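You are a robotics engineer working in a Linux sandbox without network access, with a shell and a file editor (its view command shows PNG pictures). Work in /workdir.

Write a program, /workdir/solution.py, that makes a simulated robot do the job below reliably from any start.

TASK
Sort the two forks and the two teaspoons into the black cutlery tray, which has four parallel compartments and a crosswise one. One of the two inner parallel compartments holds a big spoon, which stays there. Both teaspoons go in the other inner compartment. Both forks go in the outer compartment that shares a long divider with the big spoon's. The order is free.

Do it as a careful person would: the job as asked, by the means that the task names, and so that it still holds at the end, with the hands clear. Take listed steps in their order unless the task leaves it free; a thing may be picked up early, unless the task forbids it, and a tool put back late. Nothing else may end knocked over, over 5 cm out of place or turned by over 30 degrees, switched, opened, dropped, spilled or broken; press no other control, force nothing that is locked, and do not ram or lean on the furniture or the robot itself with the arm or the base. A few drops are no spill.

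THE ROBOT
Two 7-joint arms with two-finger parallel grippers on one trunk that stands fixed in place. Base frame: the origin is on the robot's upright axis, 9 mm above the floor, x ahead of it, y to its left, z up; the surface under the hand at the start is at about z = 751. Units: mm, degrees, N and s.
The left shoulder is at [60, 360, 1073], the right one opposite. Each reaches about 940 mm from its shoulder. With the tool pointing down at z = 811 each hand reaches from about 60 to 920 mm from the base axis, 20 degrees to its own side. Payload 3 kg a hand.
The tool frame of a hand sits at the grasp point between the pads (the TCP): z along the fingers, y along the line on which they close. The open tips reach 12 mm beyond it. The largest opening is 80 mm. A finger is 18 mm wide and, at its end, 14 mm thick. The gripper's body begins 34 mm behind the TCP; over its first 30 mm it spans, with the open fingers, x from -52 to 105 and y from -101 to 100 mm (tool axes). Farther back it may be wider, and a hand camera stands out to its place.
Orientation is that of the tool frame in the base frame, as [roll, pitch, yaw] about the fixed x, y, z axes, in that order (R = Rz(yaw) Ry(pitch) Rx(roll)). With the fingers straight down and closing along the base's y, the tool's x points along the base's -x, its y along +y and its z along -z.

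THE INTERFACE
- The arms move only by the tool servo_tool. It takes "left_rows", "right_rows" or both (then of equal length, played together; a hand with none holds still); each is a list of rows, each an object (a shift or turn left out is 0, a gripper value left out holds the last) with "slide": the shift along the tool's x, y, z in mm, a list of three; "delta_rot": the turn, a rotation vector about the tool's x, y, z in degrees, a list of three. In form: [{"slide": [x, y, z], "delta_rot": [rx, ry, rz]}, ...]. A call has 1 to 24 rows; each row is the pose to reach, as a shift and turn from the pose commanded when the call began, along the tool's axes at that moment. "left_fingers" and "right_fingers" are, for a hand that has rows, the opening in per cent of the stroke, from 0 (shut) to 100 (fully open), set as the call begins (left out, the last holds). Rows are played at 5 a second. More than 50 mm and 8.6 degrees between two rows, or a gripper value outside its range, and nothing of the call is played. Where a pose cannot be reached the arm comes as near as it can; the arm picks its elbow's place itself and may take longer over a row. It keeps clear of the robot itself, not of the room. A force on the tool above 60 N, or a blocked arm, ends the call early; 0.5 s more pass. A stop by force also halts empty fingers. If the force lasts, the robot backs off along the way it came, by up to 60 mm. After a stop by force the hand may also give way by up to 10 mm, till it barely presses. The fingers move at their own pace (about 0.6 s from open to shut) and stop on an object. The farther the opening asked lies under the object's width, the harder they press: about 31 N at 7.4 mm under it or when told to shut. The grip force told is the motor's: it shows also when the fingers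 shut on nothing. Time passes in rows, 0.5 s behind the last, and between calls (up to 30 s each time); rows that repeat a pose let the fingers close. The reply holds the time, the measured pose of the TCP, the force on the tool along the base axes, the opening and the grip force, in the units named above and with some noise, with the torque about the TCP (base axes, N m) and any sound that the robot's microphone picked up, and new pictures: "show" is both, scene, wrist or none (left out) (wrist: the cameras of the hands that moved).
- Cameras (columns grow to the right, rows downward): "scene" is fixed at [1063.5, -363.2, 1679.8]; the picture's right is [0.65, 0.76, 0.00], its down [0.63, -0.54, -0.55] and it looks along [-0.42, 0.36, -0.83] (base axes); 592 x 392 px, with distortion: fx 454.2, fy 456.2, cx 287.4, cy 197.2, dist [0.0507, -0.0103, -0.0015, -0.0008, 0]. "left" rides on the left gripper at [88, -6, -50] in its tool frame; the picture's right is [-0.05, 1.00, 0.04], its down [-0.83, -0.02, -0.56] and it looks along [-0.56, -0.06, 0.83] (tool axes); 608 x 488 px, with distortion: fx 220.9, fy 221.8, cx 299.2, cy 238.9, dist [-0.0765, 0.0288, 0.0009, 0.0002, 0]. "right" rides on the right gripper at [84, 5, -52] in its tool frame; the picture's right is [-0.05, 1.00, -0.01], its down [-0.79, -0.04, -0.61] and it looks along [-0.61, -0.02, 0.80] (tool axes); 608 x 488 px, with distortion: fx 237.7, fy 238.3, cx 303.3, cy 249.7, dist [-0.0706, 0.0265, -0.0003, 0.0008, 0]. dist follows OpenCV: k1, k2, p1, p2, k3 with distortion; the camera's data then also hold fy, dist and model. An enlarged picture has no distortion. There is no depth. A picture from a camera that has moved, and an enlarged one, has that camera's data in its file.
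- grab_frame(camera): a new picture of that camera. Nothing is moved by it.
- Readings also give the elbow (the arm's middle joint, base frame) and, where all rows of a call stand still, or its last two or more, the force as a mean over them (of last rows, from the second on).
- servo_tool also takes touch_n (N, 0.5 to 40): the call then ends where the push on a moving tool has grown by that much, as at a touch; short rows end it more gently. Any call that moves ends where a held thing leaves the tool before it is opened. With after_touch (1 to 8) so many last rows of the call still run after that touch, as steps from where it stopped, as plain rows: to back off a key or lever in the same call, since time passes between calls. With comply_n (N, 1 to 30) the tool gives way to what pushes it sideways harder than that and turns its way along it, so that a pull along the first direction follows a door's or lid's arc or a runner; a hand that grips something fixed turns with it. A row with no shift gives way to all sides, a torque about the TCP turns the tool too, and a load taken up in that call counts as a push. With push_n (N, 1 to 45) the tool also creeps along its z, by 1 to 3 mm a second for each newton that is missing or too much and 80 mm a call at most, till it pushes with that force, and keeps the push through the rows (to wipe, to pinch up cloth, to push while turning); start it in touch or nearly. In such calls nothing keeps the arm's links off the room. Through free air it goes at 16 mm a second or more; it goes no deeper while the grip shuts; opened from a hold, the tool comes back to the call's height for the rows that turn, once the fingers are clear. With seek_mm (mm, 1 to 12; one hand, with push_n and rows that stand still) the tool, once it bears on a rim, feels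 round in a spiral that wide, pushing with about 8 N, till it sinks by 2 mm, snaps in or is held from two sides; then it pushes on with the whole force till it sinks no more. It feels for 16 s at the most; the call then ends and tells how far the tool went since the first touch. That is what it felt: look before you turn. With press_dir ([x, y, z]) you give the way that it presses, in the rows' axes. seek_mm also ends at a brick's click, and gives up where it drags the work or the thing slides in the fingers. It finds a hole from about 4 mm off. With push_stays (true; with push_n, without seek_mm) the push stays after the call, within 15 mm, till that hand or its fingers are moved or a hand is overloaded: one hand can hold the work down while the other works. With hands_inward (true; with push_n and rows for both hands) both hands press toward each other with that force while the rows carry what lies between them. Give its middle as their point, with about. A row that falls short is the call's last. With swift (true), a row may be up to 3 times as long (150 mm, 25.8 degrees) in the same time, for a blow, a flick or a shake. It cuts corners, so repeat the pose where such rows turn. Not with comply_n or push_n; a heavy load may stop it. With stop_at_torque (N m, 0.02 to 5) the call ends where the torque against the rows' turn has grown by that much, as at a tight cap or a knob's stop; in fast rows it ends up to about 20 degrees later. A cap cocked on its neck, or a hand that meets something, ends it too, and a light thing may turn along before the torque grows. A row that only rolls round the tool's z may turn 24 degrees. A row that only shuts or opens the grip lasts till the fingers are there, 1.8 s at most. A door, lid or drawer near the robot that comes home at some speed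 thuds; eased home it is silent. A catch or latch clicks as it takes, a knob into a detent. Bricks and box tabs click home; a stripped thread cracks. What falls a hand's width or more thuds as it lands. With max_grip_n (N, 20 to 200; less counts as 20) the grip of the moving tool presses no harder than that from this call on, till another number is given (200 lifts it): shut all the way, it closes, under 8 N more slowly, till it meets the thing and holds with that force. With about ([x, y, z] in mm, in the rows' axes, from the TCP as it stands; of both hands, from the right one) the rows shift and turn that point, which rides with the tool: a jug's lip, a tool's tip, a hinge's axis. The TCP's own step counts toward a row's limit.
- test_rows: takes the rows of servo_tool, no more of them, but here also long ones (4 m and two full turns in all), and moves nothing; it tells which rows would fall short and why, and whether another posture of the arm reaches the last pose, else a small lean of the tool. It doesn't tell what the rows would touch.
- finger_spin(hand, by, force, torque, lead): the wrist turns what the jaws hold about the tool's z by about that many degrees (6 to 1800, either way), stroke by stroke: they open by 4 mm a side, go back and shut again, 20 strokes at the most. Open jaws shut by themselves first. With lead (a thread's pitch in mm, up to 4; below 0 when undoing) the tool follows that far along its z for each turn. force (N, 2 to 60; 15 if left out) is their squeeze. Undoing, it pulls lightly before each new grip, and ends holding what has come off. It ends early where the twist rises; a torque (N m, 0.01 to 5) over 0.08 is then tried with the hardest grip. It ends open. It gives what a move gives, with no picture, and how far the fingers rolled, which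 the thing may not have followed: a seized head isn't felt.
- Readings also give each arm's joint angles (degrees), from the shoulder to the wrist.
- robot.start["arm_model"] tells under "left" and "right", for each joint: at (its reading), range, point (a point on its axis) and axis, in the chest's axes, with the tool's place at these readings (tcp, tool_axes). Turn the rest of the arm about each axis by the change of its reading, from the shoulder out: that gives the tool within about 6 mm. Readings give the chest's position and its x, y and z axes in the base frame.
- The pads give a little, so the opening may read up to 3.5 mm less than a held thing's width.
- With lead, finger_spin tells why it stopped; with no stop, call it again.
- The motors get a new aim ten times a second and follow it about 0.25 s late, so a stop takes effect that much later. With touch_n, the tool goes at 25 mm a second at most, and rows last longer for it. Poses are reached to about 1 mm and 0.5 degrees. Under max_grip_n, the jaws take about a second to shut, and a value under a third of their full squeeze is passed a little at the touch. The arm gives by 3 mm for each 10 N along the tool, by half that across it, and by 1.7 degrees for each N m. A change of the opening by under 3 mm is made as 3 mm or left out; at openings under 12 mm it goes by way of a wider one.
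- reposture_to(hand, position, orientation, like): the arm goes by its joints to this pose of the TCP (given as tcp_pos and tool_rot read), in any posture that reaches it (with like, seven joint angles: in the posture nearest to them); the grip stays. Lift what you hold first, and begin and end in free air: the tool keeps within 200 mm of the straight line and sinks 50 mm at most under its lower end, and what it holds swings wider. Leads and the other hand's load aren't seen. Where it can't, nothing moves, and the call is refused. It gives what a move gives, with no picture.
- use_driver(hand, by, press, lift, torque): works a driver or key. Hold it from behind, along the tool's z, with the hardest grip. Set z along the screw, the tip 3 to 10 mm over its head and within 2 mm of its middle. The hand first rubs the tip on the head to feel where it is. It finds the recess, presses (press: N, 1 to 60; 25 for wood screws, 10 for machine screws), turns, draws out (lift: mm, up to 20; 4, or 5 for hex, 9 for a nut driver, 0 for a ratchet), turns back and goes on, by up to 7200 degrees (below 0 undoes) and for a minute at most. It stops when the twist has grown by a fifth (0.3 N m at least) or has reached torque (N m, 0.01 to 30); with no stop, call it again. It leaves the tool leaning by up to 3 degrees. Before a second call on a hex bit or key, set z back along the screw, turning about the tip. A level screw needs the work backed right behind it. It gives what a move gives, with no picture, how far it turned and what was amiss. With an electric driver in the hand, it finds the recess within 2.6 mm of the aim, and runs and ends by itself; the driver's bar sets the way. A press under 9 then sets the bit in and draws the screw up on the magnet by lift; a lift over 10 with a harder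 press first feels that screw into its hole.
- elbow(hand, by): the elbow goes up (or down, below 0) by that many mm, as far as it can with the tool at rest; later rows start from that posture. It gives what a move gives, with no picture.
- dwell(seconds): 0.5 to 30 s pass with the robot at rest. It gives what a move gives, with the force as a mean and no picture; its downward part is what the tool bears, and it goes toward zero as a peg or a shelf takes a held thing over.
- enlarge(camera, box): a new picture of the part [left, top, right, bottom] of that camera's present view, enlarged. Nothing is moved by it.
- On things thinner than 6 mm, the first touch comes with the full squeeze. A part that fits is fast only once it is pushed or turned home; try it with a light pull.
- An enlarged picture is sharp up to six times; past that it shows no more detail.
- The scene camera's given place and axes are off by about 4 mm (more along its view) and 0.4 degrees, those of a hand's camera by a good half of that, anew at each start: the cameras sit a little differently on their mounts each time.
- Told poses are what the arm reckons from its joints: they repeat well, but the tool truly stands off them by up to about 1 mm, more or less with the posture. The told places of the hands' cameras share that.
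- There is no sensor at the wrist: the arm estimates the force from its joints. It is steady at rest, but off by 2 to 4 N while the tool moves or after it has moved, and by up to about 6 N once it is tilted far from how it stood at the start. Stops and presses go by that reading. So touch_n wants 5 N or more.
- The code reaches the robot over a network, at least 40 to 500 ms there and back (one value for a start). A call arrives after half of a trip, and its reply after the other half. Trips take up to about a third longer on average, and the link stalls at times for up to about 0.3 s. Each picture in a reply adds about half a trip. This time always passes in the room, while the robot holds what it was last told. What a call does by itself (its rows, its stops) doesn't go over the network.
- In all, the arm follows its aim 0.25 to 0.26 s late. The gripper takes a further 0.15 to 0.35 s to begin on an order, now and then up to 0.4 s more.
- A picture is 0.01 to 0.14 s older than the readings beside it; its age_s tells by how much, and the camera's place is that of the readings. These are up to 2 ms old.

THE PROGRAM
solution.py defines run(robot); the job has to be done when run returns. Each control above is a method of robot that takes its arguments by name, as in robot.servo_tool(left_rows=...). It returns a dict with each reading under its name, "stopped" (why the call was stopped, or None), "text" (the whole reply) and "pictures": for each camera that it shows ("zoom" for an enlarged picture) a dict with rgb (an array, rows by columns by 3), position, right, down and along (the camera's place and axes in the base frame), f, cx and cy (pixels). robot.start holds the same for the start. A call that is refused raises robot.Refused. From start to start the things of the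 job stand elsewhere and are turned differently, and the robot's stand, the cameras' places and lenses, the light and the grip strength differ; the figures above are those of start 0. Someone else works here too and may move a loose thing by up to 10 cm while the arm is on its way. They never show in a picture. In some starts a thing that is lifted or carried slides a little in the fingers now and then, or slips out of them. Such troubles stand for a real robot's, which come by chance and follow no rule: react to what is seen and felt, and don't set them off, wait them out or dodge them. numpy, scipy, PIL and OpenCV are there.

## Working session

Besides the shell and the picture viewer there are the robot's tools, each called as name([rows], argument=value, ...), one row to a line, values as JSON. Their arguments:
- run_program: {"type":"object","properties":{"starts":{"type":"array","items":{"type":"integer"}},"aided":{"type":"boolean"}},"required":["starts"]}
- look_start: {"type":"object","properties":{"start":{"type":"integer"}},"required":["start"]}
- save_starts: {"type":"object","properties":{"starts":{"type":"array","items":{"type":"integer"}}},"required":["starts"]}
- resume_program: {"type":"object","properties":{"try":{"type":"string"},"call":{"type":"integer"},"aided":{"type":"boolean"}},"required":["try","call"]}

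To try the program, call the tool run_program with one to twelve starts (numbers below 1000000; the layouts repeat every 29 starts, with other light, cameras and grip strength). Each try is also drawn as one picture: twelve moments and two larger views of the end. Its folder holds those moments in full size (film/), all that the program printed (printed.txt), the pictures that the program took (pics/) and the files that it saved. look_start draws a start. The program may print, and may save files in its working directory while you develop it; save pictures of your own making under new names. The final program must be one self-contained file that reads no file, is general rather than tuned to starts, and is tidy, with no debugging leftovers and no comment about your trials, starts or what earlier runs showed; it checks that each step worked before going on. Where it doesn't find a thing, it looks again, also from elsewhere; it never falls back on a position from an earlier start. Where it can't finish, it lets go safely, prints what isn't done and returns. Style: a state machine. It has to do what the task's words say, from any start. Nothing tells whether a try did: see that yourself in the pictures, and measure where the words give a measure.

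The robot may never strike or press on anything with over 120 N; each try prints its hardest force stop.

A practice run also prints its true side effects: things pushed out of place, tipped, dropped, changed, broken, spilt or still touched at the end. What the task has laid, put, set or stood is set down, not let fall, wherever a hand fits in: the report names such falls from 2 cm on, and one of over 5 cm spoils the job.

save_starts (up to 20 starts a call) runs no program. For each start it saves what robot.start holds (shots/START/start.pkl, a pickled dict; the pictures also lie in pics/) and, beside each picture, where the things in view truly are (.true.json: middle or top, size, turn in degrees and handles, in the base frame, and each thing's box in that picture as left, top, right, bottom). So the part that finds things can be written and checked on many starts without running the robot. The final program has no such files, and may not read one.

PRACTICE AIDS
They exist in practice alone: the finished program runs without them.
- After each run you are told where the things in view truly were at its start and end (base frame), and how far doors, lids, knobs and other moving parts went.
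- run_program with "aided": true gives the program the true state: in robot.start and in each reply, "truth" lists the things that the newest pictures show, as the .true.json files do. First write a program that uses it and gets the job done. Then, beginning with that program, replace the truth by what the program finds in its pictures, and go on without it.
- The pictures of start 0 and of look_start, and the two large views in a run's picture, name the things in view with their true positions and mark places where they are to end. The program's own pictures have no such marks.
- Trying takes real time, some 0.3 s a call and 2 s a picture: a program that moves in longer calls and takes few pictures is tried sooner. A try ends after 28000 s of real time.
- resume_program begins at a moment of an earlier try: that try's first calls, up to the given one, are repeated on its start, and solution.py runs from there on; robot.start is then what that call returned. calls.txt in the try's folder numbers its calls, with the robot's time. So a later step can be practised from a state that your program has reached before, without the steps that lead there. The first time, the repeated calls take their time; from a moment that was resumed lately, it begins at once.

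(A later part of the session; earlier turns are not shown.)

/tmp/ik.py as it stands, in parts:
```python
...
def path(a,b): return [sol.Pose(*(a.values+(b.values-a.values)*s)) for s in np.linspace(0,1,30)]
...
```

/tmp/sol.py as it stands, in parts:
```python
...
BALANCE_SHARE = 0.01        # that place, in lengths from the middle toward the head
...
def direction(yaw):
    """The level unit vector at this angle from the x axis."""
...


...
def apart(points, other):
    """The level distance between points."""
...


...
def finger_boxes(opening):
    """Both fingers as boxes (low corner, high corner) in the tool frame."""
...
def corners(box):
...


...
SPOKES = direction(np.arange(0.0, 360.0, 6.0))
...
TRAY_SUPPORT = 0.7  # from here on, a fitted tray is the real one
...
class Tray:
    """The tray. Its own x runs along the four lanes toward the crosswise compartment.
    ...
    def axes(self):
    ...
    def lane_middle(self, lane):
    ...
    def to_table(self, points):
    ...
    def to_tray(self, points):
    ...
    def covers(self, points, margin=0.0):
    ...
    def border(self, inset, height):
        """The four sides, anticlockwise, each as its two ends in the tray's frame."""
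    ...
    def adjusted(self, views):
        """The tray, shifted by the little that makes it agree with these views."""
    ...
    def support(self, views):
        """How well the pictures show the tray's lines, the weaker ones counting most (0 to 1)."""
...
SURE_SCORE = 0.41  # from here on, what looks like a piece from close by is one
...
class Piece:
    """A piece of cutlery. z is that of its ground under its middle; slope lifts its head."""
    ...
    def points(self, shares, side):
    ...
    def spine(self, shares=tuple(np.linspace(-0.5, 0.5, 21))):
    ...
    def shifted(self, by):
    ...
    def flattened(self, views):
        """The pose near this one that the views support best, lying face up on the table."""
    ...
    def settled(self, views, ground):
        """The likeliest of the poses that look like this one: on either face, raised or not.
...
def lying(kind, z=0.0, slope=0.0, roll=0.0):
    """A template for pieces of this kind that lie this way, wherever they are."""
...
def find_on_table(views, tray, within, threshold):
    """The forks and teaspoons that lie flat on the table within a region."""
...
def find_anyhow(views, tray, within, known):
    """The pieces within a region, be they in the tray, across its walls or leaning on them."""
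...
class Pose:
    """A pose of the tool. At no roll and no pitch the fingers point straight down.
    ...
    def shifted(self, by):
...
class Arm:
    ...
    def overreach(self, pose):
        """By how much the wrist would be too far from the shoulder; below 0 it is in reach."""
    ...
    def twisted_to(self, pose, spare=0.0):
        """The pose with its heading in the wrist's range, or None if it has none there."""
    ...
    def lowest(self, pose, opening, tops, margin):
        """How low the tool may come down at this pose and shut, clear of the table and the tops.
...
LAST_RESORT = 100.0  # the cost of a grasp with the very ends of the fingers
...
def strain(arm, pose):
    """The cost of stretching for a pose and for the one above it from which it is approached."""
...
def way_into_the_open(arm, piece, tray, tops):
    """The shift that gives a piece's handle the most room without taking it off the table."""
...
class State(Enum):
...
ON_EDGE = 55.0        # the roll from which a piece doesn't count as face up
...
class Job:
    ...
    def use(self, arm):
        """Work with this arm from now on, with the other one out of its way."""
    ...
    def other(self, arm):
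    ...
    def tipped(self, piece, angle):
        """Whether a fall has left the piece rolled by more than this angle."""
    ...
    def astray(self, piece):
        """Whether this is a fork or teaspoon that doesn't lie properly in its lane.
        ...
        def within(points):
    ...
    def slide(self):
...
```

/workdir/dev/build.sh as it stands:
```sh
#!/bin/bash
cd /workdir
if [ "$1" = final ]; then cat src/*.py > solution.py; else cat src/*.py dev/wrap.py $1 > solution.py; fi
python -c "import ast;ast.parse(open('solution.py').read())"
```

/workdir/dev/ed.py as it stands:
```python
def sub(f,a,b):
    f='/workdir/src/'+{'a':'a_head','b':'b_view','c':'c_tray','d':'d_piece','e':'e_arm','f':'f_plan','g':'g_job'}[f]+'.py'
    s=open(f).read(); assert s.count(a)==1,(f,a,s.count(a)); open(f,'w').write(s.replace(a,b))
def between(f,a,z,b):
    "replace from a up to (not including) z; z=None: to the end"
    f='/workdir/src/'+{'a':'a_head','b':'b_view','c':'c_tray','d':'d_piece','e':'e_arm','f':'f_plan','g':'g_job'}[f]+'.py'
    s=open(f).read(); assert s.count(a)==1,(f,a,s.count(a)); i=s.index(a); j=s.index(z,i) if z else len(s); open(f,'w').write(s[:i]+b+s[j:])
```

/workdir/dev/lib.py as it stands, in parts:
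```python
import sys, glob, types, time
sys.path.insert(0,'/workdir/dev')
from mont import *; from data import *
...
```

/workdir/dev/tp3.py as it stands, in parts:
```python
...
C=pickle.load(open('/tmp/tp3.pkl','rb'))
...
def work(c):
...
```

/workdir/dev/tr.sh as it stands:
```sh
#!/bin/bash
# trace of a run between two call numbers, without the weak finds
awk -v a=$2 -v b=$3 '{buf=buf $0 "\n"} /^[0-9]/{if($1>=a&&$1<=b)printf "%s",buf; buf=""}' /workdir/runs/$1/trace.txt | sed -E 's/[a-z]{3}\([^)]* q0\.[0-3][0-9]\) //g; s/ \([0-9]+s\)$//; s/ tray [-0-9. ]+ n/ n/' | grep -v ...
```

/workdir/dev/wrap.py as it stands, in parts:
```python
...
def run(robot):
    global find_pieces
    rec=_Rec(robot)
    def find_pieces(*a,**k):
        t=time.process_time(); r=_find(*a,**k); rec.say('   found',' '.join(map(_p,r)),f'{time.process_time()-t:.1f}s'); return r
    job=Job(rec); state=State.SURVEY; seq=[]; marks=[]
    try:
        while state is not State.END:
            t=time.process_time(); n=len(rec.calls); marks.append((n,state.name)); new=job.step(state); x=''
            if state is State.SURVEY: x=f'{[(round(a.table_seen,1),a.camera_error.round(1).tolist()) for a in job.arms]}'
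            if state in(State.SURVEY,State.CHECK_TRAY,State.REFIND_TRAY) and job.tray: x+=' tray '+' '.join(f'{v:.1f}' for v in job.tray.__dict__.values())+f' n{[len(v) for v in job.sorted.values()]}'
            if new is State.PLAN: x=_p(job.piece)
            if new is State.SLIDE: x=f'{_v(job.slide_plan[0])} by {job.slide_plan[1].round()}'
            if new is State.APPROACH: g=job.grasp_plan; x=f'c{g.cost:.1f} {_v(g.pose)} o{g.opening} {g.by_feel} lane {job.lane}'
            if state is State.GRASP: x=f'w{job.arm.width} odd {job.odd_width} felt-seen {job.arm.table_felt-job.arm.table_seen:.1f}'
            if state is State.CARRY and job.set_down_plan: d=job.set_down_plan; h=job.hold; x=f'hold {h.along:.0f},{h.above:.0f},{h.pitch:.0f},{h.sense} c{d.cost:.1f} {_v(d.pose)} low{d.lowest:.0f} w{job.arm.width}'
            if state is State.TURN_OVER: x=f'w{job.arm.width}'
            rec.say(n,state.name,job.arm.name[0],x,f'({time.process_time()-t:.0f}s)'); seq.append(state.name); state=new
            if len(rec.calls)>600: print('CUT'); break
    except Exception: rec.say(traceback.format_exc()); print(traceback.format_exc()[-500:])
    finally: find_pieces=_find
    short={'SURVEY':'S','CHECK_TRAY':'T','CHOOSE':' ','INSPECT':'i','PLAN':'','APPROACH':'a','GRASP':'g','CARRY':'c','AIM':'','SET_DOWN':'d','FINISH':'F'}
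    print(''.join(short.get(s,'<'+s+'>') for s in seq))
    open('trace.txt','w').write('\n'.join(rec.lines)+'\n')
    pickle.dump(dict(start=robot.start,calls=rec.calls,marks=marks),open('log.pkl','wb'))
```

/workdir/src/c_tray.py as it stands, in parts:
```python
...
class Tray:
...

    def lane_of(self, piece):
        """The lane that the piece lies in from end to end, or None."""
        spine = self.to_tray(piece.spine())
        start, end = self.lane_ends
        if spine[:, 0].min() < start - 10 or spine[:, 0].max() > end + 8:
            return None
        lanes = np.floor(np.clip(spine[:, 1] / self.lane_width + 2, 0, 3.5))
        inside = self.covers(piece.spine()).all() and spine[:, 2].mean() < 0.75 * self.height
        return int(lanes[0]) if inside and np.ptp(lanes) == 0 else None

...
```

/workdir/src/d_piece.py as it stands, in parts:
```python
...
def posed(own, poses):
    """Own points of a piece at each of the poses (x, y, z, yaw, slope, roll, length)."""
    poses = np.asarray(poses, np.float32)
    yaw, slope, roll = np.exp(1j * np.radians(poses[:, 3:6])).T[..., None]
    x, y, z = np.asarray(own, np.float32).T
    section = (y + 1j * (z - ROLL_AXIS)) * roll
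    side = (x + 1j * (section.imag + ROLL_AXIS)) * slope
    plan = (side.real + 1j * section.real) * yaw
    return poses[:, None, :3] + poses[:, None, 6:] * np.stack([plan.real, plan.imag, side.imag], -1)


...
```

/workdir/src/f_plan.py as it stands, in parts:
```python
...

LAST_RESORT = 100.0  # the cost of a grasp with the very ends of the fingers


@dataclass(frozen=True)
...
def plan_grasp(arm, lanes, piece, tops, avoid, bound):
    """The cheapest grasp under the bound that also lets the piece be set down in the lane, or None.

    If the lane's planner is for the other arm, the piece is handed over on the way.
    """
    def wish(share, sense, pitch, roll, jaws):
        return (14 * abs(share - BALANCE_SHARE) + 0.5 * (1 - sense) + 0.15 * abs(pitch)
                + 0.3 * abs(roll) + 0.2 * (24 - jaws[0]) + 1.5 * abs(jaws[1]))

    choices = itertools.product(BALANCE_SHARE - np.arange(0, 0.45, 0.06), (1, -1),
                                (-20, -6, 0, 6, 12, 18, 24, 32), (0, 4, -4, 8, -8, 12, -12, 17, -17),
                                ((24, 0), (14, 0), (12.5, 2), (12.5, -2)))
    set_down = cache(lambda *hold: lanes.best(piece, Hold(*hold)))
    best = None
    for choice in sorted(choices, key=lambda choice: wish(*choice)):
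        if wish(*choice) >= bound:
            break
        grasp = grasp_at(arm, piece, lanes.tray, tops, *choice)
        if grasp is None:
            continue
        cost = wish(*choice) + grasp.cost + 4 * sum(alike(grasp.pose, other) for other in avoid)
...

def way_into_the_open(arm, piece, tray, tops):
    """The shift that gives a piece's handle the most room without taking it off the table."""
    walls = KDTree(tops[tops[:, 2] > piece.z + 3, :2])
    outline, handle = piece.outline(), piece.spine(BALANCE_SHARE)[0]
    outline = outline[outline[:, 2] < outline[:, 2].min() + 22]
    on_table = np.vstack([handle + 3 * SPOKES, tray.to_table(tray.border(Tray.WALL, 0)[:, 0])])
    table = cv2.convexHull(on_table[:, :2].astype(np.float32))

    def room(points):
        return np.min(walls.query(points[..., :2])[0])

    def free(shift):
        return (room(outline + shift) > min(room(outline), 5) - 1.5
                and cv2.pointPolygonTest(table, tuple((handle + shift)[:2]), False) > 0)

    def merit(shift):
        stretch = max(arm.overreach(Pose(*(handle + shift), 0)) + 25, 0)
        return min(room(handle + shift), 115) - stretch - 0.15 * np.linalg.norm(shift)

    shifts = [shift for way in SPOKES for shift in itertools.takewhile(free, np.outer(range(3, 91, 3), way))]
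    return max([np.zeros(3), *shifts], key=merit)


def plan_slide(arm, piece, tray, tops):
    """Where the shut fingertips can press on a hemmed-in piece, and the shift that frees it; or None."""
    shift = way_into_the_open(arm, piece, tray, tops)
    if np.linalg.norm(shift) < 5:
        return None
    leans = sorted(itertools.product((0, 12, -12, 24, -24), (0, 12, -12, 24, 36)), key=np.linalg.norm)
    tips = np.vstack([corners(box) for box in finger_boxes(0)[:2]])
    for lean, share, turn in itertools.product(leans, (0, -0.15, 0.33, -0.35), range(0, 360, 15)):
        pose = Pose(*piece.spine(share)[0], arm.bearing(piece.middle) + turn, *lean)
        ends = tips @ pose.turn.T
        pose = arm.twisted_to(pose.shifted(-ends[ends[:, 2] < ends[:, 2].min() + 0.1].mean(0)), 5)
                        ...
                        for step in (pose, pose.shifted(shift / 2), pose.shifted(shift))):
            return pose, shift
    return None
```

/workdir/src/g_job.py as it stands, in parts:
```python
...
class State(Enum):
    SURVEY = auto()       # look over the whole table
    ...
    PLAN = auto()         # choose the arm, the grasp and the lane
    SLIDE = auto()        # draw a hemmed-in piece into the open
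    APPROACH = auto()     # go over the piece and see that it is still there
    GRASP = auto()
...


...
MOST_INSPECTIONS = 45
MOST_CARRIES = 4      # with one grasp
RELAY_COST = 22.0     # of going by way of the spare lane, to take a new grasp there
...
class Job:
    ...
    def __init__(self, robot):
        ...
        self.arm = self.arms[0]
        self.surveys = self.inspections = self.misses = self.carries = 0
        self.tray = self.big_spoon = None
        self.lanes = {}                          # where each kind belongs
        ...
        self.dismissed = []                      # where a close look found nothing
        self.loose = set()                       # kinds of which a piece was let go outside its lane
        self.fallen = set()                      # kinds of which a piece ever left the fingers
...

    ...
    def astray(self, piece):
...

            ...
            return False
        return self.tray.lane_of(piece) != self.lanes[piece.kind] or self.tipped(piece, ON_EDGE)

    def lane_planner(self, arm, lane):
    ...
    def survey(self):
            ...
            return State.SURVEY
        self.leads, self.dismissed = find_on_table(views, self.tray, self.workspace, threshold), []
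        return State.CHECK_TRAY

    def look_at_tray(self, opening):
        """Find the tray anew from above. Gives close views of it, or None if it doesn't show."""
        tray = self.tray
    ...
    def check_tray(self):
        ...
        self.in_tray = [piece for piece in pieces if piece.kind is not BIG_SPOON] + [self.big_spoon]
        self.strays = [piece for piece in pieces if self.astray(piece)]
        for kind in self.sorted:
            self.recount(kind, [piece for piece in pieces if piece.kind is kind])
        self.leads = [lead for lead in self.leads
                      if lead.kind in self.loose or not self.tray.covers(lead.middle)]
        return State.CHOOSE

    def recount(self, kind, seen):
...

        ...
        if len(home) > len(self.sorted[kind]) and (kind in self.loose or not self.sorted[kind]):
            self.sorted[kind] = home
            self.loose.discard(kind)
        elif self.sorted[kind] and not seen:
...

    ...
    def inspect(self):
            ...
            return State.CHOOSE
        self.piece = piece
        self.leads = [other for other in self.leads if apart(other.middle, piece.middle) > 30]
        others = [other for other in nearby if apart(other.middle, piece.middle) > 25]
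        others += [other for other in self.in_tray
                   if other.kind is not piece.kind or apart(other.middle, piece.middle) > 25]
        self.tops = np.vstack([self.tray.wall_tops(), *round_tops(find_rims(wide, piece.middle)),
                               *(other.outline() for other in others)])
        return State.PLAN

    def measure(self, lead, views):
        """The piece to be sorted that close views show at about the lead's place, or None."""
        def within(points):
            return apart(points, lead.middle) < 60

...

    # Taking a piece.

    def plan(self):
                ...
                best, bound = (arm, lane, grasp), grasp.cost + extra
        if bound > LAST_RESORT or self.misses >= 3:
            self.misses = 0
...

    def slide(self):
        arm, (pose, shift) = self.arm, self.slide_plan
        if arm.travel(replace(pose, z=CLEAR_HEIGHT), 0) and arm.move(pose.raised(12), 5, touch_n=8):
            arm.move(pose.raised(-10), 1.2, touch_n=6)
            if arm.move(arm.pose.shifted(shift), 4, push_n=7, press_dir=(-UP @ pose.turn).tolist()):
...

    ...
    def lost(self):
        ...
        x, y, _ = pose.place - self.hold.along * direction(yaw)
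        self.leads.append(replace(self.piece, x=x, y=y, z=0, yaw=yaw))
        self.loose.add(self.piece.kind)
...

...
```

```bash
cd /workdir && cat > /tmp/ed7.py <<'EOF'
import sys; sys.path.insert(0,'/workdir/dev')
from ed import *
sub('c','    def lane_of(self, piece):','''    def centring(self, point):
        """The shift that brings a point onto the middle line of its compartment."""
        x, y, _ = self.to_tray(point)
        cross = self.CROSS_SHARE * self.length
        if x > cross:
            return ((cross + self.length / 2 - self.RIM) / 2 - x) * self.axes[0]
        lane = np.clip(y // self.lane_width + 2, 0, 3)
        return (self.lane_middle(lane)[1] - y) * self.axes[1]

    def lane_of(self, piece):''')
sub('f','''    choices = itertools.product(BALANCE_SHARE - np.arange(0, 0.45, 0.06), (1, -1),
                                (-20, -6, 0, 6, 12, 18, 24, 32), (0, 4, -4, 8, -8, 12, -12, 17, -17),
                                ((24, 0), (14, 0), (12.5, 2), (12.5, -2)))
''','''    choices = []
    for share in BALANCE_SHARE - np.arange(0, 0.45, 0.06):
        settings = [(24, 0), (14, 0), (12.5, 2), (12.5, -2)]
        to_middle = lanes.tray.centring(piece.spine(share)[0]) @ direction(piece.yaw + 90)
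        if abs(to_middle) < OFF_CENTRE and lanes.tray.covers(piece.middle):
            settings.append((12.5, to_middle))
        choices += itertools.product([share], (1, -1), (-20, -6, 0, 6, 12, 18, 24, 32),
                                     (0, 4, -4, 8, -8, 12, -12, 17, -17), settings)
''')
sub('f','''LAST_RESORT = 100.0  # the cost of a grasp with the very ends of the fingers
''','''LAST_RESORT = 100.0  # the cost of a grasp with the very ends of the fingers
OFF_CENTRE = 3.0     # how far a handle may lie beside the middle of the narrowest opening
''')
between('f','def way_into_the_open(','    leans = sorted(','''def way_into_the_open(arm, piece, tray, tops, on_table):
    """The shift that gives a piece's handle the most room.

    On the table, the piece stays between the tray and the places known to be on the table.
    """
    handle = max(piece.spine((BALANCE_SHARE, -0.25)), key=lambda point: point[2])
    if tray.covers(piece.middle, -Tray.RIM):
        return tray.centring(handle)
    walls = KDTree(tops[tops[:, 2] > piece.z + 3, :2])
    outline = piece.outline()
    outline = outline[outline[:, 2] < outline[:, 2].min() + 22]
    feet = tray.to_table(tray.border(Tray.WALL, 0)[:, 0])
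    table = cv2.convexHull(np.vstack([handle + 3 * SPOKES, feet, *on_table])[:, :2].astype(np.float32))

    def room(points):
        return np.min(walls.query(points[..., :2])[0])

    def free(shift):
        return (room(outline + shift) > min(room(outline), 5) - 1.5
                and not tray.covers(piece.middle + shift)
                and cv2.pointPolygonTest(table, tuple((handle + shift)[:2]), False) > 0)

    def merit(shift):
        stretch = max(arm.overreach(Pose(*(handle + shift), 0)) + 25, 0)
        return min(room(handle + shift), 115) - stretch - 0.15 * np.linalg.norm(shift)

    shifts = [shift for way in SPOKES for shift in itertools.takewhile(free, np.outer(range(3, 91, 3), way))]
    return max([np.zeros(3), *shifts], key=merit)


def plan_slide(arm, piece, tops, shift):
    """Where the shut fingertips can press on a piece to give it this shift, or None."""
''')
sub('f','''            return pose, shift
''','''            return pose
''')
between('g','''        if bound > LAST_RESORT or self.misses >= 3:''','    def slide(','''        if bound > LAST_RESORT or self.misses == MOST_MISSES // 2:
            shift = way_into_the_open(self.arm, piece, self.tray, self.tops, self.on_table)
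            press = np.linalg.norm(shift) > OFF_CENTRE and plan_slide(self.arm, piece, self.tops, shift)
            if press:
                self.slide_plan = press, shift
                return State.SLIDE
        if best is None:
            return State.PUT_OFF
        arm, self.lane, self.grasp_plan = best
        self.use(arm)
        return State.APPROACH

    def put_off(self):
        self.misses, self.unseated = 0, None
        return State.CHOOSE

''')
sub('g','''        arm, (pose, shift) = self.arm, self.slide_plan
''','''        arm, (pose, shift) = self.arm, self.slide_plan
        self.misses += 1
''')
sub('g','''    SLIDE = auto() ''','''    PUT_OFF = auto()      # it can't be taken now: go on with another
    SLIDE = auto() ''')
sub('g','MOST_CARRIES = 4 ','MOST_MISSES = 6       # in a row, before a piece is put off\nMOST_CARRIES = 4 ')
sub('g','''                               *(other.outline() for other in others)])
        return State.PLAN
''','''                               *(other.outline() for other in others)])
        return State.PLAN if self.misses < MOST_MISSES else State.PUT_OFF
''')
sub('g','''        self.piece = piece
        self.leads = [other''','''        self.piece = piece
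        if not self.tray.covers(piece.middle, 40):
            self.on_table.append(piece.middle)
        elif (tray := self.tray.adjusted(close)).support(close) > TRAY_SUPPORT:
            self.tray = tray
        self.leads = [other''')
sub('g','''        self.loose = set() ''','''        self.on_table = []                       # where pieces were found on the table
        self.unseated = None                     # a piece that fell into its lane, to be set down there
        self.loose = set() ''')
sub('g','''        return self.tray.lane_of(piece) != self.lanes[piece.kind] or self.tipped(piece, ON_EDGE)
''','''        if self.unseated and apart(piece.middle, self.unseated.middle) < 25:
            return True
        return self.tray.lane_of(piece) != self.lanes[piece.kind] or self.tipped(piece, ON_EDGE)
''')
sub('g','''        self.strays = [piece for piece in pieces if self.astray(piece)]
''','')
sub('g','''        self.leads = [lead for lead in self.leads
''','''        self.strays = [piece for piece in pieces if self.astray(piece)]
        self.leads = [lead for lead in self.leads
''')
sub('g','''            self.sorted[kind] = home
''','''            if kind in self.loose:
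                self.unseated = max(home, key=lambda piece: sum(
                    np.linalg.norm(piece.spine() - mate.spine()) for mate in self.sorted[kind]))
            self.sorted[kind] = home
''')
sub('g','''        self.misses = self.carries = 0
        return State.TURN''','''        self.misses, self.carries, self.unseated = 0, 0, None
        return State.TURN''')
sub('g','x=x, y=y, z=0, yaw=yaw))','x=x, y=y, z=0, yaw=yaw, score=2.0))')
sub('g','''find_on_table(views, self.tray, self.workspace, threshold), []
''','''find_on_table(views, self.tray, self.workspace, threshold), []
        quarters = self.tray.to_table(self.tray.border(75, 0)[:, 0])
        self.leads += [replace(lying(kind), yaw=self.tray.yaw).shifted(quarter)
                       for kind in self.loose for quarter in quarters]
''')
between('g','''        def within(points):
            return apart(points, lead.middle) < 60''','    # Taking a piece.','''        def within(radius):
            return lambda points: apart(points, lead.middle) < radius

        def flat():
            for piece in find_on_table(views, self.tray, within(60), SURE_SCORE):
                fit = piece.flattened(views)
                if fit.score > max(piece.score - 0.06, SURE_SCORE):
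                    yield fit

        def anyhow():
            for piece in find_anyhow(views, self.tray, within(100), self.in_tray):
                if within(100)(piece.middle) and self.astray(piece):
                    yield piece

        searches = (anyhow(), flat()) if lead.kind in self.loose else (flat(), anyhow())
        return next(itertools.chain(*searches), None)

''')
s=open('/workdir/dev/wrap.py').read()
s=s.replace("    global find_pieces\n","    global find_pieces\n    _s=Piece.settled\n    def settled(*a):\n        r=_s(*a); rec.lines[-1]+=f' >z{r.z:.0f}s{r.slope:.0f}r{r.roll:.0f}'; return r\n    Piece.settled=settled\n")
open('/workdir/dev/wrap.py','w').write(s)
EOF
python /tmp/ed7.py; cd dev; export OMP_NUM_THREADS=1 OPENBLAS_NUM_THREADS=1; python tp3.py; ./tr.sh 013_start30 300 480 | grep -B2 -A3 PLAN | cut -c1-150 | head -20
```

```text
   found for(532,-80,4 a-91 s3 r-9 L189 q0.59) for(523,-83,8 a-87 s12 r205 L187 q0.44) 6.5s
364 INSPECT r for(523,-83,8 a-87 s12 r205 L187 q0.44)
370 PLAN r c20.9 [526 -83 24 93 -4 6] o12.5 False lane 3
   # 374 STOP touch [[526.6, -82.4, 783.4]]
372 GRASP r w12.6 odd inf felt-seen -0.4
   found tea(669,-89,4 a92 s-0 r-13 L140 q0.69) for(523,-83,7 a-85 s2 r-0 L182 q0.62) big(608,-96,3 a86 s-0 r-37 L191 q0.53) for(531,-82,7 a-91 s2 r-6multiprocessing.pool.RemoteTraceback: 
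"""
Traceback (most recent call last):
  File "/workdir/dev/tp3.py", line 33, in work
    seq+='X' if s is sol.State.CHOOSE else 'L' if J.grasp_plan.cost>100 else 'g'; break
                                                  ^^^^^^^^^^^^^^^^^
AttributeError: 'NoneType' object has no attribute 'cost'
"""

The above exception was the direct cause of the following exception:

Traceback (most recent call last):
  File "/workdir/dev/tp3.py", line 37, in <module>
    R=mp.Pool(2).map(work,C,1); print(collections.Counter(s for s,_ in R))
AttributeError: 'NoneType' object has no attribute 'cost'
```

```bash
cd /workdir/dev; sed -i 's/s is sol.State.CHOOSE/s is sol.State.PUT_OFF/' tp3.py; sed -i 's/if lead.kind in self.loose else (flat/if self.loose else (flat/' ../src/g_job.py; export OMP_NUM_THREADS=1 OPENBLAS_NUM_THREADS=1; python tp3.py; cd ..; dev/build.sh dev/p8.py
```

```text
Counter({'g': 79, 'sg': 7, 'X': 7, 'sX': 4, 'sL': 2, 'L': 2})
1 sX 09_11#124 tea x30/99 y-153/66 H48 a5 z4 s-4 r165 None
7 X 09_4#161 tea x-38/111 y123/71 H51 a5 z4 s0 r17 3
12 sL 09_7#108 for x-9/111 y107/67 H49 a7 z4 s-0 r-2 home
13 X 09_7#108 for x4/111 y93/67 H49 a-7 z3 s0 r2 home
16 X 09_8#43 for x-24/97 y51/71 H47 a-170 z10 s-1 r20 2
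19 sX 09_9#76 for x-36/95 y19/71 H51 a6 z8 s10 r192 2
33 sX 11_41#183 tea x135/97 y-31/70 H51 a-96 z4 s7 r154 None
46 L 12_1#63 for x-36/108 y106/71 H53 a177 z2 s5 r180 home
48 L 12_1#195 for x-26/108 y106/71 H53 a178 z2 s5 r181 home
70 X 13_35#261 tea x13/105 y-23/73 H52 a-13 z-3 s-3 r-23 home
72 sX 13_35#112 for x-36/105 y113/73 H52 a-1 z3 s0 r-1 home
80 sL 13_39#47 for x-17/102 y101/66 H54 a-7 z2 s5 r180 home
92 X 13_42#184 for x-43/97 y116/72 H51 a180 z3 s-0 r3 home
93 X 13_42#184 for x-44/97 y89/72 H51 a-177 z3 s-0 r0 home
98 X 13_46#213 for x-33/96 y89/70 H53 a3 z3 s0 r12 home
```

```bash
cd /workdir && cat > /tmp/ed8.py <<'EOF'
import sys; sys.path.insert(0,'/workdir/dev')
from ed import *
between('f','def plan_slide(',None,'''def plan_slide(arm, piece, tops, shift):
    """Where the shut fingertips can press on a piece to give it this shift, or None.

    Other cutlery that lies in the way is pushed aside.
    """
    def clear(pose, obstacles):
        return np.isfinite(strain(arm, pose)) and arm.lowest(pose, 0, obstacles, 1.5) < pose.z - 3

    walls = tops[tops[:, 2] > 24]
    leans = sorted(itertools.product((0, 12, -12, 24, -24), (0, 12, -12, 24, 36)), key=np.linalg.norm)
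    tips = np.vstack([corners(box) for box in finger_boxes(0)[:2]])
    for lean, share, turn in itertools.product(leans, (0, -0.15, 0.33, -0.35), range(0, 360, 15)):
        pose = Pose(*piece.spine(share)[0], piece.yaw + turn, *lean)
        ends = tips @ pose.turn.T
        pose = arm.twisted_to(pose.shifted(-ends[ends[:, 2] < ends[:, 2].min() + 0.1].mean(0)), 5)
        if pose and clear(pose, tops) and all(clear(pose.shifted(by), walls) for by in (shift / 2, shift)):
            return pose
    return None


''')
EOF
python /tmp/ed8.py; export OMP_NUM_THREADS=1 OPENBLAS_NUM_THREADS=1; cd dev; python -c "
from tp3 import *
for k in (5,7,16,72): print(work(C[k]))"; cd ..; rm -f runs/00[789]*/log.pkl; dev/build.sh dev/p8.py
```

```text
('sg', '09_3#169 tea x-35/98 y91/68 H47 a1 z4 s0 r14 3')
('sL', '09_4#161 tea x-38/111 y123/71 H51 a5 z4 s0 r17 3')
('sL', '09_8#43 for x-24/97 y51/71 H47 a-170 z10 s-1 r20 2')
('sX', '13_35#112 for x-36/105 y113/73 H52 a-1 z3 s0 r-1 home')
```

run_program(starts=[29,30,32,39,46,37,38,44], aided=true)

```text
start 29: the program ran to its end; ended at 1484 s after 526 calls; force stops 0; side effects: none; picture: runs/014_start29/film.png
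truly, at the start (base frame, mm): fork middle [700.0, 213.0, 763.0], turned -174.0 degrees; cutlery tray top [647.0, 58.0, 755.0], turned -92.0 degrees; fork middle [730.0, 486.0, 763.0], turned -14.0 degrees; teaspoon middle [719.0, -264.0, 758.0], turned -176.0 degrees; cutlery tray top [643.0, -88.0, 755.0], turned -92.0 degrees; teaspoon middle [592.0, -408.0, 758.0], turned 138.0 degrees; cutlery tray middle [679.0, -53.0, 777.0], turned -92.0 degrees; spoon middle [645.0, -15.0, 764.0], turned -2.0 degrees; bowl of chopped crab stick middle [886.0, 225.0, 788.0], turned -89.0 degrees
truly, at the end (base frame, mm): fork middle [646.0, 59.0, 767.0], turned -2.0 degrees; cutlery tray top [647.0, 58.0, 755.0], turned -92.0 degrees; fork middle [646.0, 60.0, 771.0], turned -1.0 degrees; teaspoon middle [642.0, -86.0, 763.0], turned -2.0 degrees; cutlery tray top [643.0, -88.0, 755.0], turned -92.0 degrees; teaspoon middle [643.0, -85.0, 766.0], turned 1.0 degrees; black caviar jar lid middle [761.0, -419.0, 756.0], turned -49.0 degrees
Not done: 1 fork(s) not sorted into the tray.
ST iagc<LOST> i iagc<LOST>T iagcdT i iagc<LOST>T i iagc<LOST> i<PUT_OFF> i i iagcd<LOST>T iagcdT iagcdT i ST i i i i i ST i i<SLIDE>i i i i i i i ST i i<SLIDE>iag<TURN_OVER><LOST> iag<TURN_OVER><LOST> iag<TURN_OVER>cdT i F

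start 30: the program ran to its end; ended at 1141 s after 493 calls; force stops 0; side effects: none; picture: runs/014_start30/film.png
truly, at the start (base frame, mm): fork middle [654.0, 214.0, 767.0], turned -8.0 degrees; cutlery tray top [533.0, -90.0, 760.0], turned 1.0 degrees; fork middle [669.0, 333.0, 767.0], turned -129.0 degrees; teaspoon middle [641.0, -408.0, 762.0], turned 128.0 degrees; cutlery tray top [674.0, -89.0, 760.0], turned 1.0 degrees; teaspoon middle [474.0, -451.0, 762.0], turned 97.0 degrees; spoon middle [604.0, -89.0, 768.0], turned 91.0 degrees; cutlery tray middle [639.0, -55.0, 782.0], turned 1.0 degrees; red caviar jar lid middle [767.0, -324.0, 760.0], turned -96.0 degrees; black caviar jar lid middle [739.0, -413.0, 760.0], turned -88.0 degrees; opened jar of black caviar middle [810.0, -469.0, 782.0], turned -141.0 degrees; bowl of chopped crab stick middle [879.0, 266.0, 792.0], turned -109.0 degrees; opened jar of red caviar middle [925.0, -354.0, 782.0], turned -117.0 degrees
truly, at the end (base frame, mm): fork middle [528.0, -88.0, 771.0], turned 91.0 degrees; cutlery tray top [532.0, -90.0, 760.0], turned 0.0 degrees; fork middle [533.0, -86.0, 775.0], turned 91.0 degrees; teaspoon middle [673.0, -85.0, 767.0], turned -88.0 degrees; cutlery tray top [673.0, -89.0, 760.0], turned 0.0 degrees; teaspoon middle [673.0, -87.0, 774.0], turned 89.0 degrees; black caviar jar lid middle [739.0, -413.0, 760.0], turned -88.0 degrees; opened jar of black caviar middle [810.0, -469.0, 782.0], turned -141.0 degrees; red caviar jar lid middle [767.0, -324.0, 760.0], turned -96.0 degrees
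truly, parts that move: kitchen scale tare button slides from 0 (shut) to 2 (open) mm: -0 at the start, -0 to -0 on the way, -0 at the end
Not done: 1 teaspoon(s) not sorted into the tray.
ST iagc<LOST>T i<PUT_OFF> i i<PUT_OFF> iagc<LOST>T i<SLIDE>T iag<TURN_OVER>cdT i iag<TURN_OVER>cdT iagc<LOST> iagc<LOST> iagc<LOST> iagcdT ST iagc<LOST> i iagcdT i ST i i ST i i i ST i i i i i i i SF

start 32: the program ran to its end; ended at 1208 s after 503 calls; force stops 0; side effects: none; picture: runs/014_start32/film.png
truly, at the start (base frame, mm): fork middle [777.0, 272.0, 769.0], turned -22.0 degrees; cutlery tray top [742.0, -69.0, 763.0], turned 80.0 degrees; fork middle [763.0, 526.0, 769.0], turned -58.0 degrees; teaspoon middle [707.0, -202.0, 766.0], turned -107.0 degrees; cutlery tray top [765.0, 64.0, 763.0], turned 80.0 degrees; teaspoon middle [637.0, -369.0, 766.0], turned -161.0 degrees; spoon middle [753.0, -2.0, 772.0], turned 170.0 degrees; cutlery tray middle [728.0, 36.0, 783.0], turned 80.0 degrees; red caviar jar lid middle [845.0, -192.0, 764.0], turned -128.0 degrees; black caviar jar lid middle [868.0, -319.0, 764.0], turned -80.0 degrees
truly, at the end (base frame, mm): fork middle [728.0, -49.0, 773.0], turned -11.0 degrees; cutlery tray top [745.0, -49.0, 763.0], turned 79.0 degrees; fork middle [728.0, -49.0, 777.0], turned -11.0 degrees; teaspoon middle [732.0, 92.0, 770.0], turned 170.0 degrees; cutlery tray top [770.0, 84.0, 763.0], turned 79.0 degrees; teaspoon middle [721.0, 10.0, 770.0], turned 172.0 degrees
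Not done: 1 teaspoon(s) not sorted into the tray.
ST iagc<LOST> iagc<LOST>T i<SLIDE>T iagcdT iagc<LOST>T i<SLIDE>T i<SLIDE>T i<SLIDE>T i iagc<LOST>T i<SLIDE>T iagcdT iagc<LOST> iagcdT ST i ST i i ST i i i i ST i i i i SF

start 39: the program ran to its end; ended at 480 s after 218 calls; force stops 0; side effects: none; picture: runs/014_start39/film.png
truly, at the start (base frame, mm): fork middle [718.0, 227.0, 770.0], turned 25.0 degrees; cutlery tray top [632.0, 107.0, 764.0], turned -89.0 degrees; fork middle [596.0, 428.0, 770.0], turned 20.0 degrees; teaspoon middle [669.0, -250.0, 766.0], turned -148.0 degrees; cutlery tray top [634.0, -24.0, 764.0], turned -89.0 degrees; teaspoon middle [594.0, -428.0, 766.0], turned -27.0 degrees; spoon middle [633.0, 41.0, 772.0], turned 1.0 degrees; cutlery tray middle [667.0, 9.0, 786.0], turned -89.0 degrees; red caviar jar lid middle [803.0, -209.0, 764.0], turned -89.0 degrees
truly, at the end (base frame, mm): fork middle [634.0, 111.0, 778.0], turned 0.0 degrees; cutlery tray top [633.0, 110.0, 764.0], turned -89.0 degrees; fork middle [634.0, 111.0, 774.0], turned 0.0 degrees; teaspoon middle [634.0, -23.0, 774.0], turned 0.0 degrees; cutlery tray top [634.0, -21.0, 764.0], turned -89.0 degrees; teaspoon middle [633.0, -21.0, 771.0], turned 1.0 degrees; black caviar jar lid middle [804.0, -359.0, 764.0], turned -93.0 degrees
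ST iagc<LOST> iagc<LOST>T iagc<LOST>T iagc<LOST>T i iagcdT iagcdT iagcdT iagcdT F

start 46: the program ran to its end; ended at 1004 s after 339 calls; force stops 0; side effects: teaspoon tipped; picture: runs/014_start46/film.png
truly, at the start (base frame, mm): fork middle [711.0, 302.0, 765.0], turned 99.0 degrees; cutlery tray top [604.0, -35.0, 759.0], turned -4.0 degrees; fork middle [588.0, 470.0, 765.0], turned -158.0 degrees; teaspoon middle [586.0, -286.0, 762.0], turned -113.0 degrees; cutlery tray top [741.0, -45.0, 759.0], turned -4.0 degrees; teaspoon middle [717.0, -457.0, 762.0], turned 131.0 degrees; spoon middle [672.0, -40.0, 768.0], turned 86.0 degrees; cutlery tray middle [709.0, -11.0, 782.0], turned -4.0 degrees; bowl of chopped crab stick middle [831.0, 333.0, 792.0], turned -48.0 degrees; black caviar jar lid middle [808.0, -350.0, 760.0], turned -63.0 degrees
truly, at the end (base frame, mm): fork middle [602.0, -30.0, 773.0], turned 85.0 degrees; cutlery tray top [603.0, -35.0, 759.0], turned -4.0 degrees; fork middle [604.0, -32.0, 770.0], turned 85.0 degrees; teaspoon middle [731.0, -35.0, 767.0], turned -103.0 degrees; cutlery tray top [741.0, -45.0, 759.0], turned -4.0 degrees; teaspoon middle [731.0, -98.0, 767.0], turned -109.0 degrees; bowl of chopped egg middle [832.0, 518.0, 792.0], turned -143.0 degrees; black caviar jar lid middle [808.0, -350.0, 760.0], turned -63.0 degrees; bowl of chopped crab stick middle [831.0, 333.0, 792.0], turned -48.0 degrees
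ST iagc<LOST>T iagc<LOST>T iagcdT iagc<LOST>T i<SLIDE>T iagcdT iagc<LOST>T iagi<SLIDE>T i<SLIDE>T i<SLIDE>T i<SLIDE>T i<SLIDE>T i<PUT_OFF> iagcdT i<SLIDE>T F

start 37: the program ran to its end; ended at 1985 s after 607 calls; force stops 0; side effects: cutlery tray was pushed out of place; teaspoon was dropped, not set down; picture: runs/014_start37/film.png
truly, at the start (base frame, mm): fork middle [701.0, 321.0, 770.0], turned 1.0 degrees; cutlery tray top [758.0, -23.0, 762.0], turned 98.0 degrees; fork middle [676.0, 458.0, 770.0], turned 153.0 degrees; teaspoon middle [739.0, -184.0, 766.0], turned 17.0 degrees; cutlery tray top [739.0, 117.0, 762.0], turned 98.0 degrees; teaspoon middle [784.0, -432.0, 766.0], turned -121.0 degrees; cutlery tray middle [713.0, 78.0, 782.0], turned 98.0 degrees; spoon middle [749.0, 47.0, 771.0], turned -172.0 degrees; black caviar jar lid middle [890.0, -289.0, 763.0], turned -141.0 degrees
truly, at the end (base frame, mm): fork middle [766.0, -120.0, 777.0], turned -167.0 degrees; cutlery tray top [779.0, -125.0, 762.0], turned 98.0 degrees; fork middle [766.0, -125.0, 774.0], turned -172.0 degrees; teaspoon middle [740.0, -54.0, 769.0], turned 1.0 degrees; cutlery tray top [759.0, 15.0, 762.0], turned 98.0 degrees; teaspoon middle [732.0, -44.0, 770.0], turned -175.0 degrees; cutlery tray middle [733.0, -24.0, 782.0], turned 98.0 degrees; spoon middle [774.0, -73.0, 771.0], turned -176.0 degrees; red caviar jar lid middle [923.0, -170.0, 763.0], turned -126.0 degrees; large square mould middle [1027.0, 137.0, 784.0], turned -81.0 degrees; layered salad portion middle [1041.0, 22.0, 774.0]; layered salad portion middle [1028.0, 137.0, 774.0]; bowl of chopped egg middle [864.0, 558.0, 795.0], turned -58.0 degrees
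CUT
ST iagc<LOST>T i<SLIDE>T i<PUT_OFF> iagi iagc<LOST>T i<SLIDE>T iagcdT iagiagiagiagiagiagi<PUT_OFF> iagc<LOST>T iagcdT iagi<SLIDE>T i<SLIDE>T iagiagi<SLIDE>T i<PUT_OFF> iagc<LOST>T i<SLIDE>T i<SLIDE>T i<SLIDE>T i<SLIDE>T i<SLIDE>T i<SLIDE>T i<PUT_OFF> ST i<SLIDE>T i<SLIDE>T

start 38: the program ran to its end; ended at 677 s after 250 calls; force stops 0; side effects: none; picture: runs/014_start38/film.png
truly, at the start (base frame, mm): fork middle [777.0, 284.0, 776.0], turned 178.0 degrees; cutlery tray top [718.0, -71.0, 768.0], turned 88.0 degrees; fork middle [648.0, 410.0, 776.0], turned 163.0 degrees; teaspoon middle [604.0, -265.0, 771.0], turned 109.0 degrees; cutlery tray top [723.0, 71.0, 768.0], turned 88.0 degrees; teaspoon middle [709.0, -349.0, 771.0], turned -65.0 degrees; cutlery tray middle [691.0, 36.0, 790.0], turned 88.0 degrees; spoon middle [720.0, 0.0, 777.0], turned 178.0 degrees; bowl of chopped crab stick middle [886.0, 382.0, 801.0], turned -84.0 degrees; red caviar jar lid middle [830.0, -256.0, 769.0], turned -78.0 degrees; bowl of chopped egg middle [838.0, 520.0, 801.0], turned -60.0 degrees
truly, at the end (base frame, mm): fork middle [713.0, -70.0, 784.0], turned 179.0 degrees; cutlery tray top [718.0, -72.0, 768.0], turned 88.0 degrees; fork middle [710.0, -75.0, 780.0], turned 179.0 degrees; teaspoon middle [695.0, 75.0, 778.0], turned -14.0 degrees; cutlery tray top [723.0, 70.0, 768.0], turned 88.0 degrees; teaspoon middle [693.0, 70.0, 775.0], turned -1.0 degrees; bowl of chopped egg middle [838.0, 520.0, 801.0], turned -60.0 degrees
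ST iagc<LOST>T iagcdT iagc<LOST>T iagcdT iagc<LOST>T i<SLIDE>i<SLIDE>iagc<LOST>T iagcdT iagcdT F

start 44: the program ran to its end; ended at 966 s after 354 calls; force stops 0; side effects: none; picture: runs/014_start44/film.png
truly, at the start (base frame, mm): fork middle [670.0, 104.0, 761.0], turned 180.0 degrees; cutlery tray top [646.0, -1.0, 754.0], turned -97.0 degrees; fork middle [766.0, 267.0, 761.0], turned -68.0 degrees; teaspoon middle [627.0, -397.0, 757.0], turned -7.0 degrees; cutlery tray top [628.0, -147.0, 754.0], turned -97.0 degrees; teaspoon middle [617.0, -498.0, 757.0], turned 92.0 degrees; bowl of chopped crab stick middle [936.0, 258.0, 787.0], turned -124.0 degrees; spoon middle [637.0, -74.0, 763.0], turned -7.0 degrees; cutlery tray middle [664.0, -114.0, 775.0], turned -97.0 degrees; red caviar jar lid middle [759.0, -362.0, 755.0], turned -108.0 degrees; bowl of chopped egg middle [950.0, 422.0, 787.0], turned -56.0 degrees
truly, at the end (base frame, mm): fork middle [650.0, -3.0, 765.0], turned 173.0 degrees; cutlery tray top [645.0, -2.0, 754.0], turned -97.0 degrees; fork middle [648.0, 1.0, 769.0], turned 174.0 degrees; teaspoon middle [628.0, -153.0, 761.0], turned -3.0 degrees; cutlery tray top [628.0, -148.0, 754.0], turned -97.0 degrees; teaspoon middle [629.0, -149.0, 764.0], turned -15.0 degrees; red caviar jar lid middle [759.0, -362.0, 755.0], turned -108.0 degrees; black caviar jar lid middle [805.0, -475.0, 755.0], turned -137.0 degrees
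ST iagc<LOST>T i<SLIDE>T iag<TURN_OVER><LOST>T iagc<REFIND_TRAY>cdT i iagc<LOST>T iagc<LOST>T iagc<LOST>T iagc<LOST>T i<SLIDE>T iagc<LOST>T iagcdT i iagc<LOST>T iagcdT iagcdT F
```

```bash
cd /workdir && ls runs | tail -20 && cat dev/tr.sh dev/build.sh dev/p8.py && wc -l src/*.py
```

```text
012_start0
012_start1
012_start8
012_start9
013_start30
013_start34
013_start35
013_start36
013_start39
013_start40
013_start42
013_start46
014_start29
014_start30
014_start32
014_start37
014_start38
014_start39
014_start44
014_start46
#!/bin/bash
# trace of a run between two call numbers, without the weak finds
awk -v a=$2 -v b=$3 '{buf=buf $0 "\n"} /^[0-9]/{if($1>=a&&$1<=b)printf "%s",buf; buf=""}' /workdir/runs/$1/trace.txt | sed -E 's/[a-z]{3}\([^)]* q0\.[0-3][0-9]\) //g; s/ \([0-9]+s\)$//; s/ tray [-0-9. ]+ n/ n/' | grep -v "CHOOSE\|found  \|APPROACH\|AIM\|found [0-9.]*s$" | cut -c1-240
#!/bin/bash
cd /workdir
if [ "$1" = final ]; then cat src/*.py > solution.py; else cat src/*.py dev/wrap.py $1 > solution.py; fi
python -c "import ast;ast.parse(open('solution.py').read())"


# probe: most pieces taken from the table are dropped somewhere over the tray
_carry=Job.carry
def _c(self):
    arm=self.arm; self.ndrop=getattr(self,'ndrop',0)
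    rng=np.random.default_rng(int(abs(self.tray.x*10))+self.inspections)
    plan=self.lane_planner(arm,self.lane).best(self.piece,self.hold)
    if plan is None or self.carries or self.tray.covers(self.piece.middle,20) or self.ndrop>=4: return _carry(self)
    self.ndrop+=1
    arm.rise(self.carry_height)
    if not arm.holding: return State.LOST
    a=arm.pose.values; b=replace(plan.pose,z=self.carry_height).values
    sh=np.linspace(0,1,50); sh=sh[self.tray.covers((a+(b-a)*sh[:,None])[:,:3],35)]
    arm.move(Pose(*(a+(b-a)*rng.uniform(sh.min(),max(0.93,sh.min())))),30)
    arm.grip(20); arm.grip(0)
    return State.LOST
Job.carry=_c
   88 src/a_head.py
  286 src/b_view.py
  214 src/c_tray.py
  292 src/d_piece.py
  262 src/e_arm.py
  241 src/f_plan.py
  452 src/g_job.py
 1835 total
```

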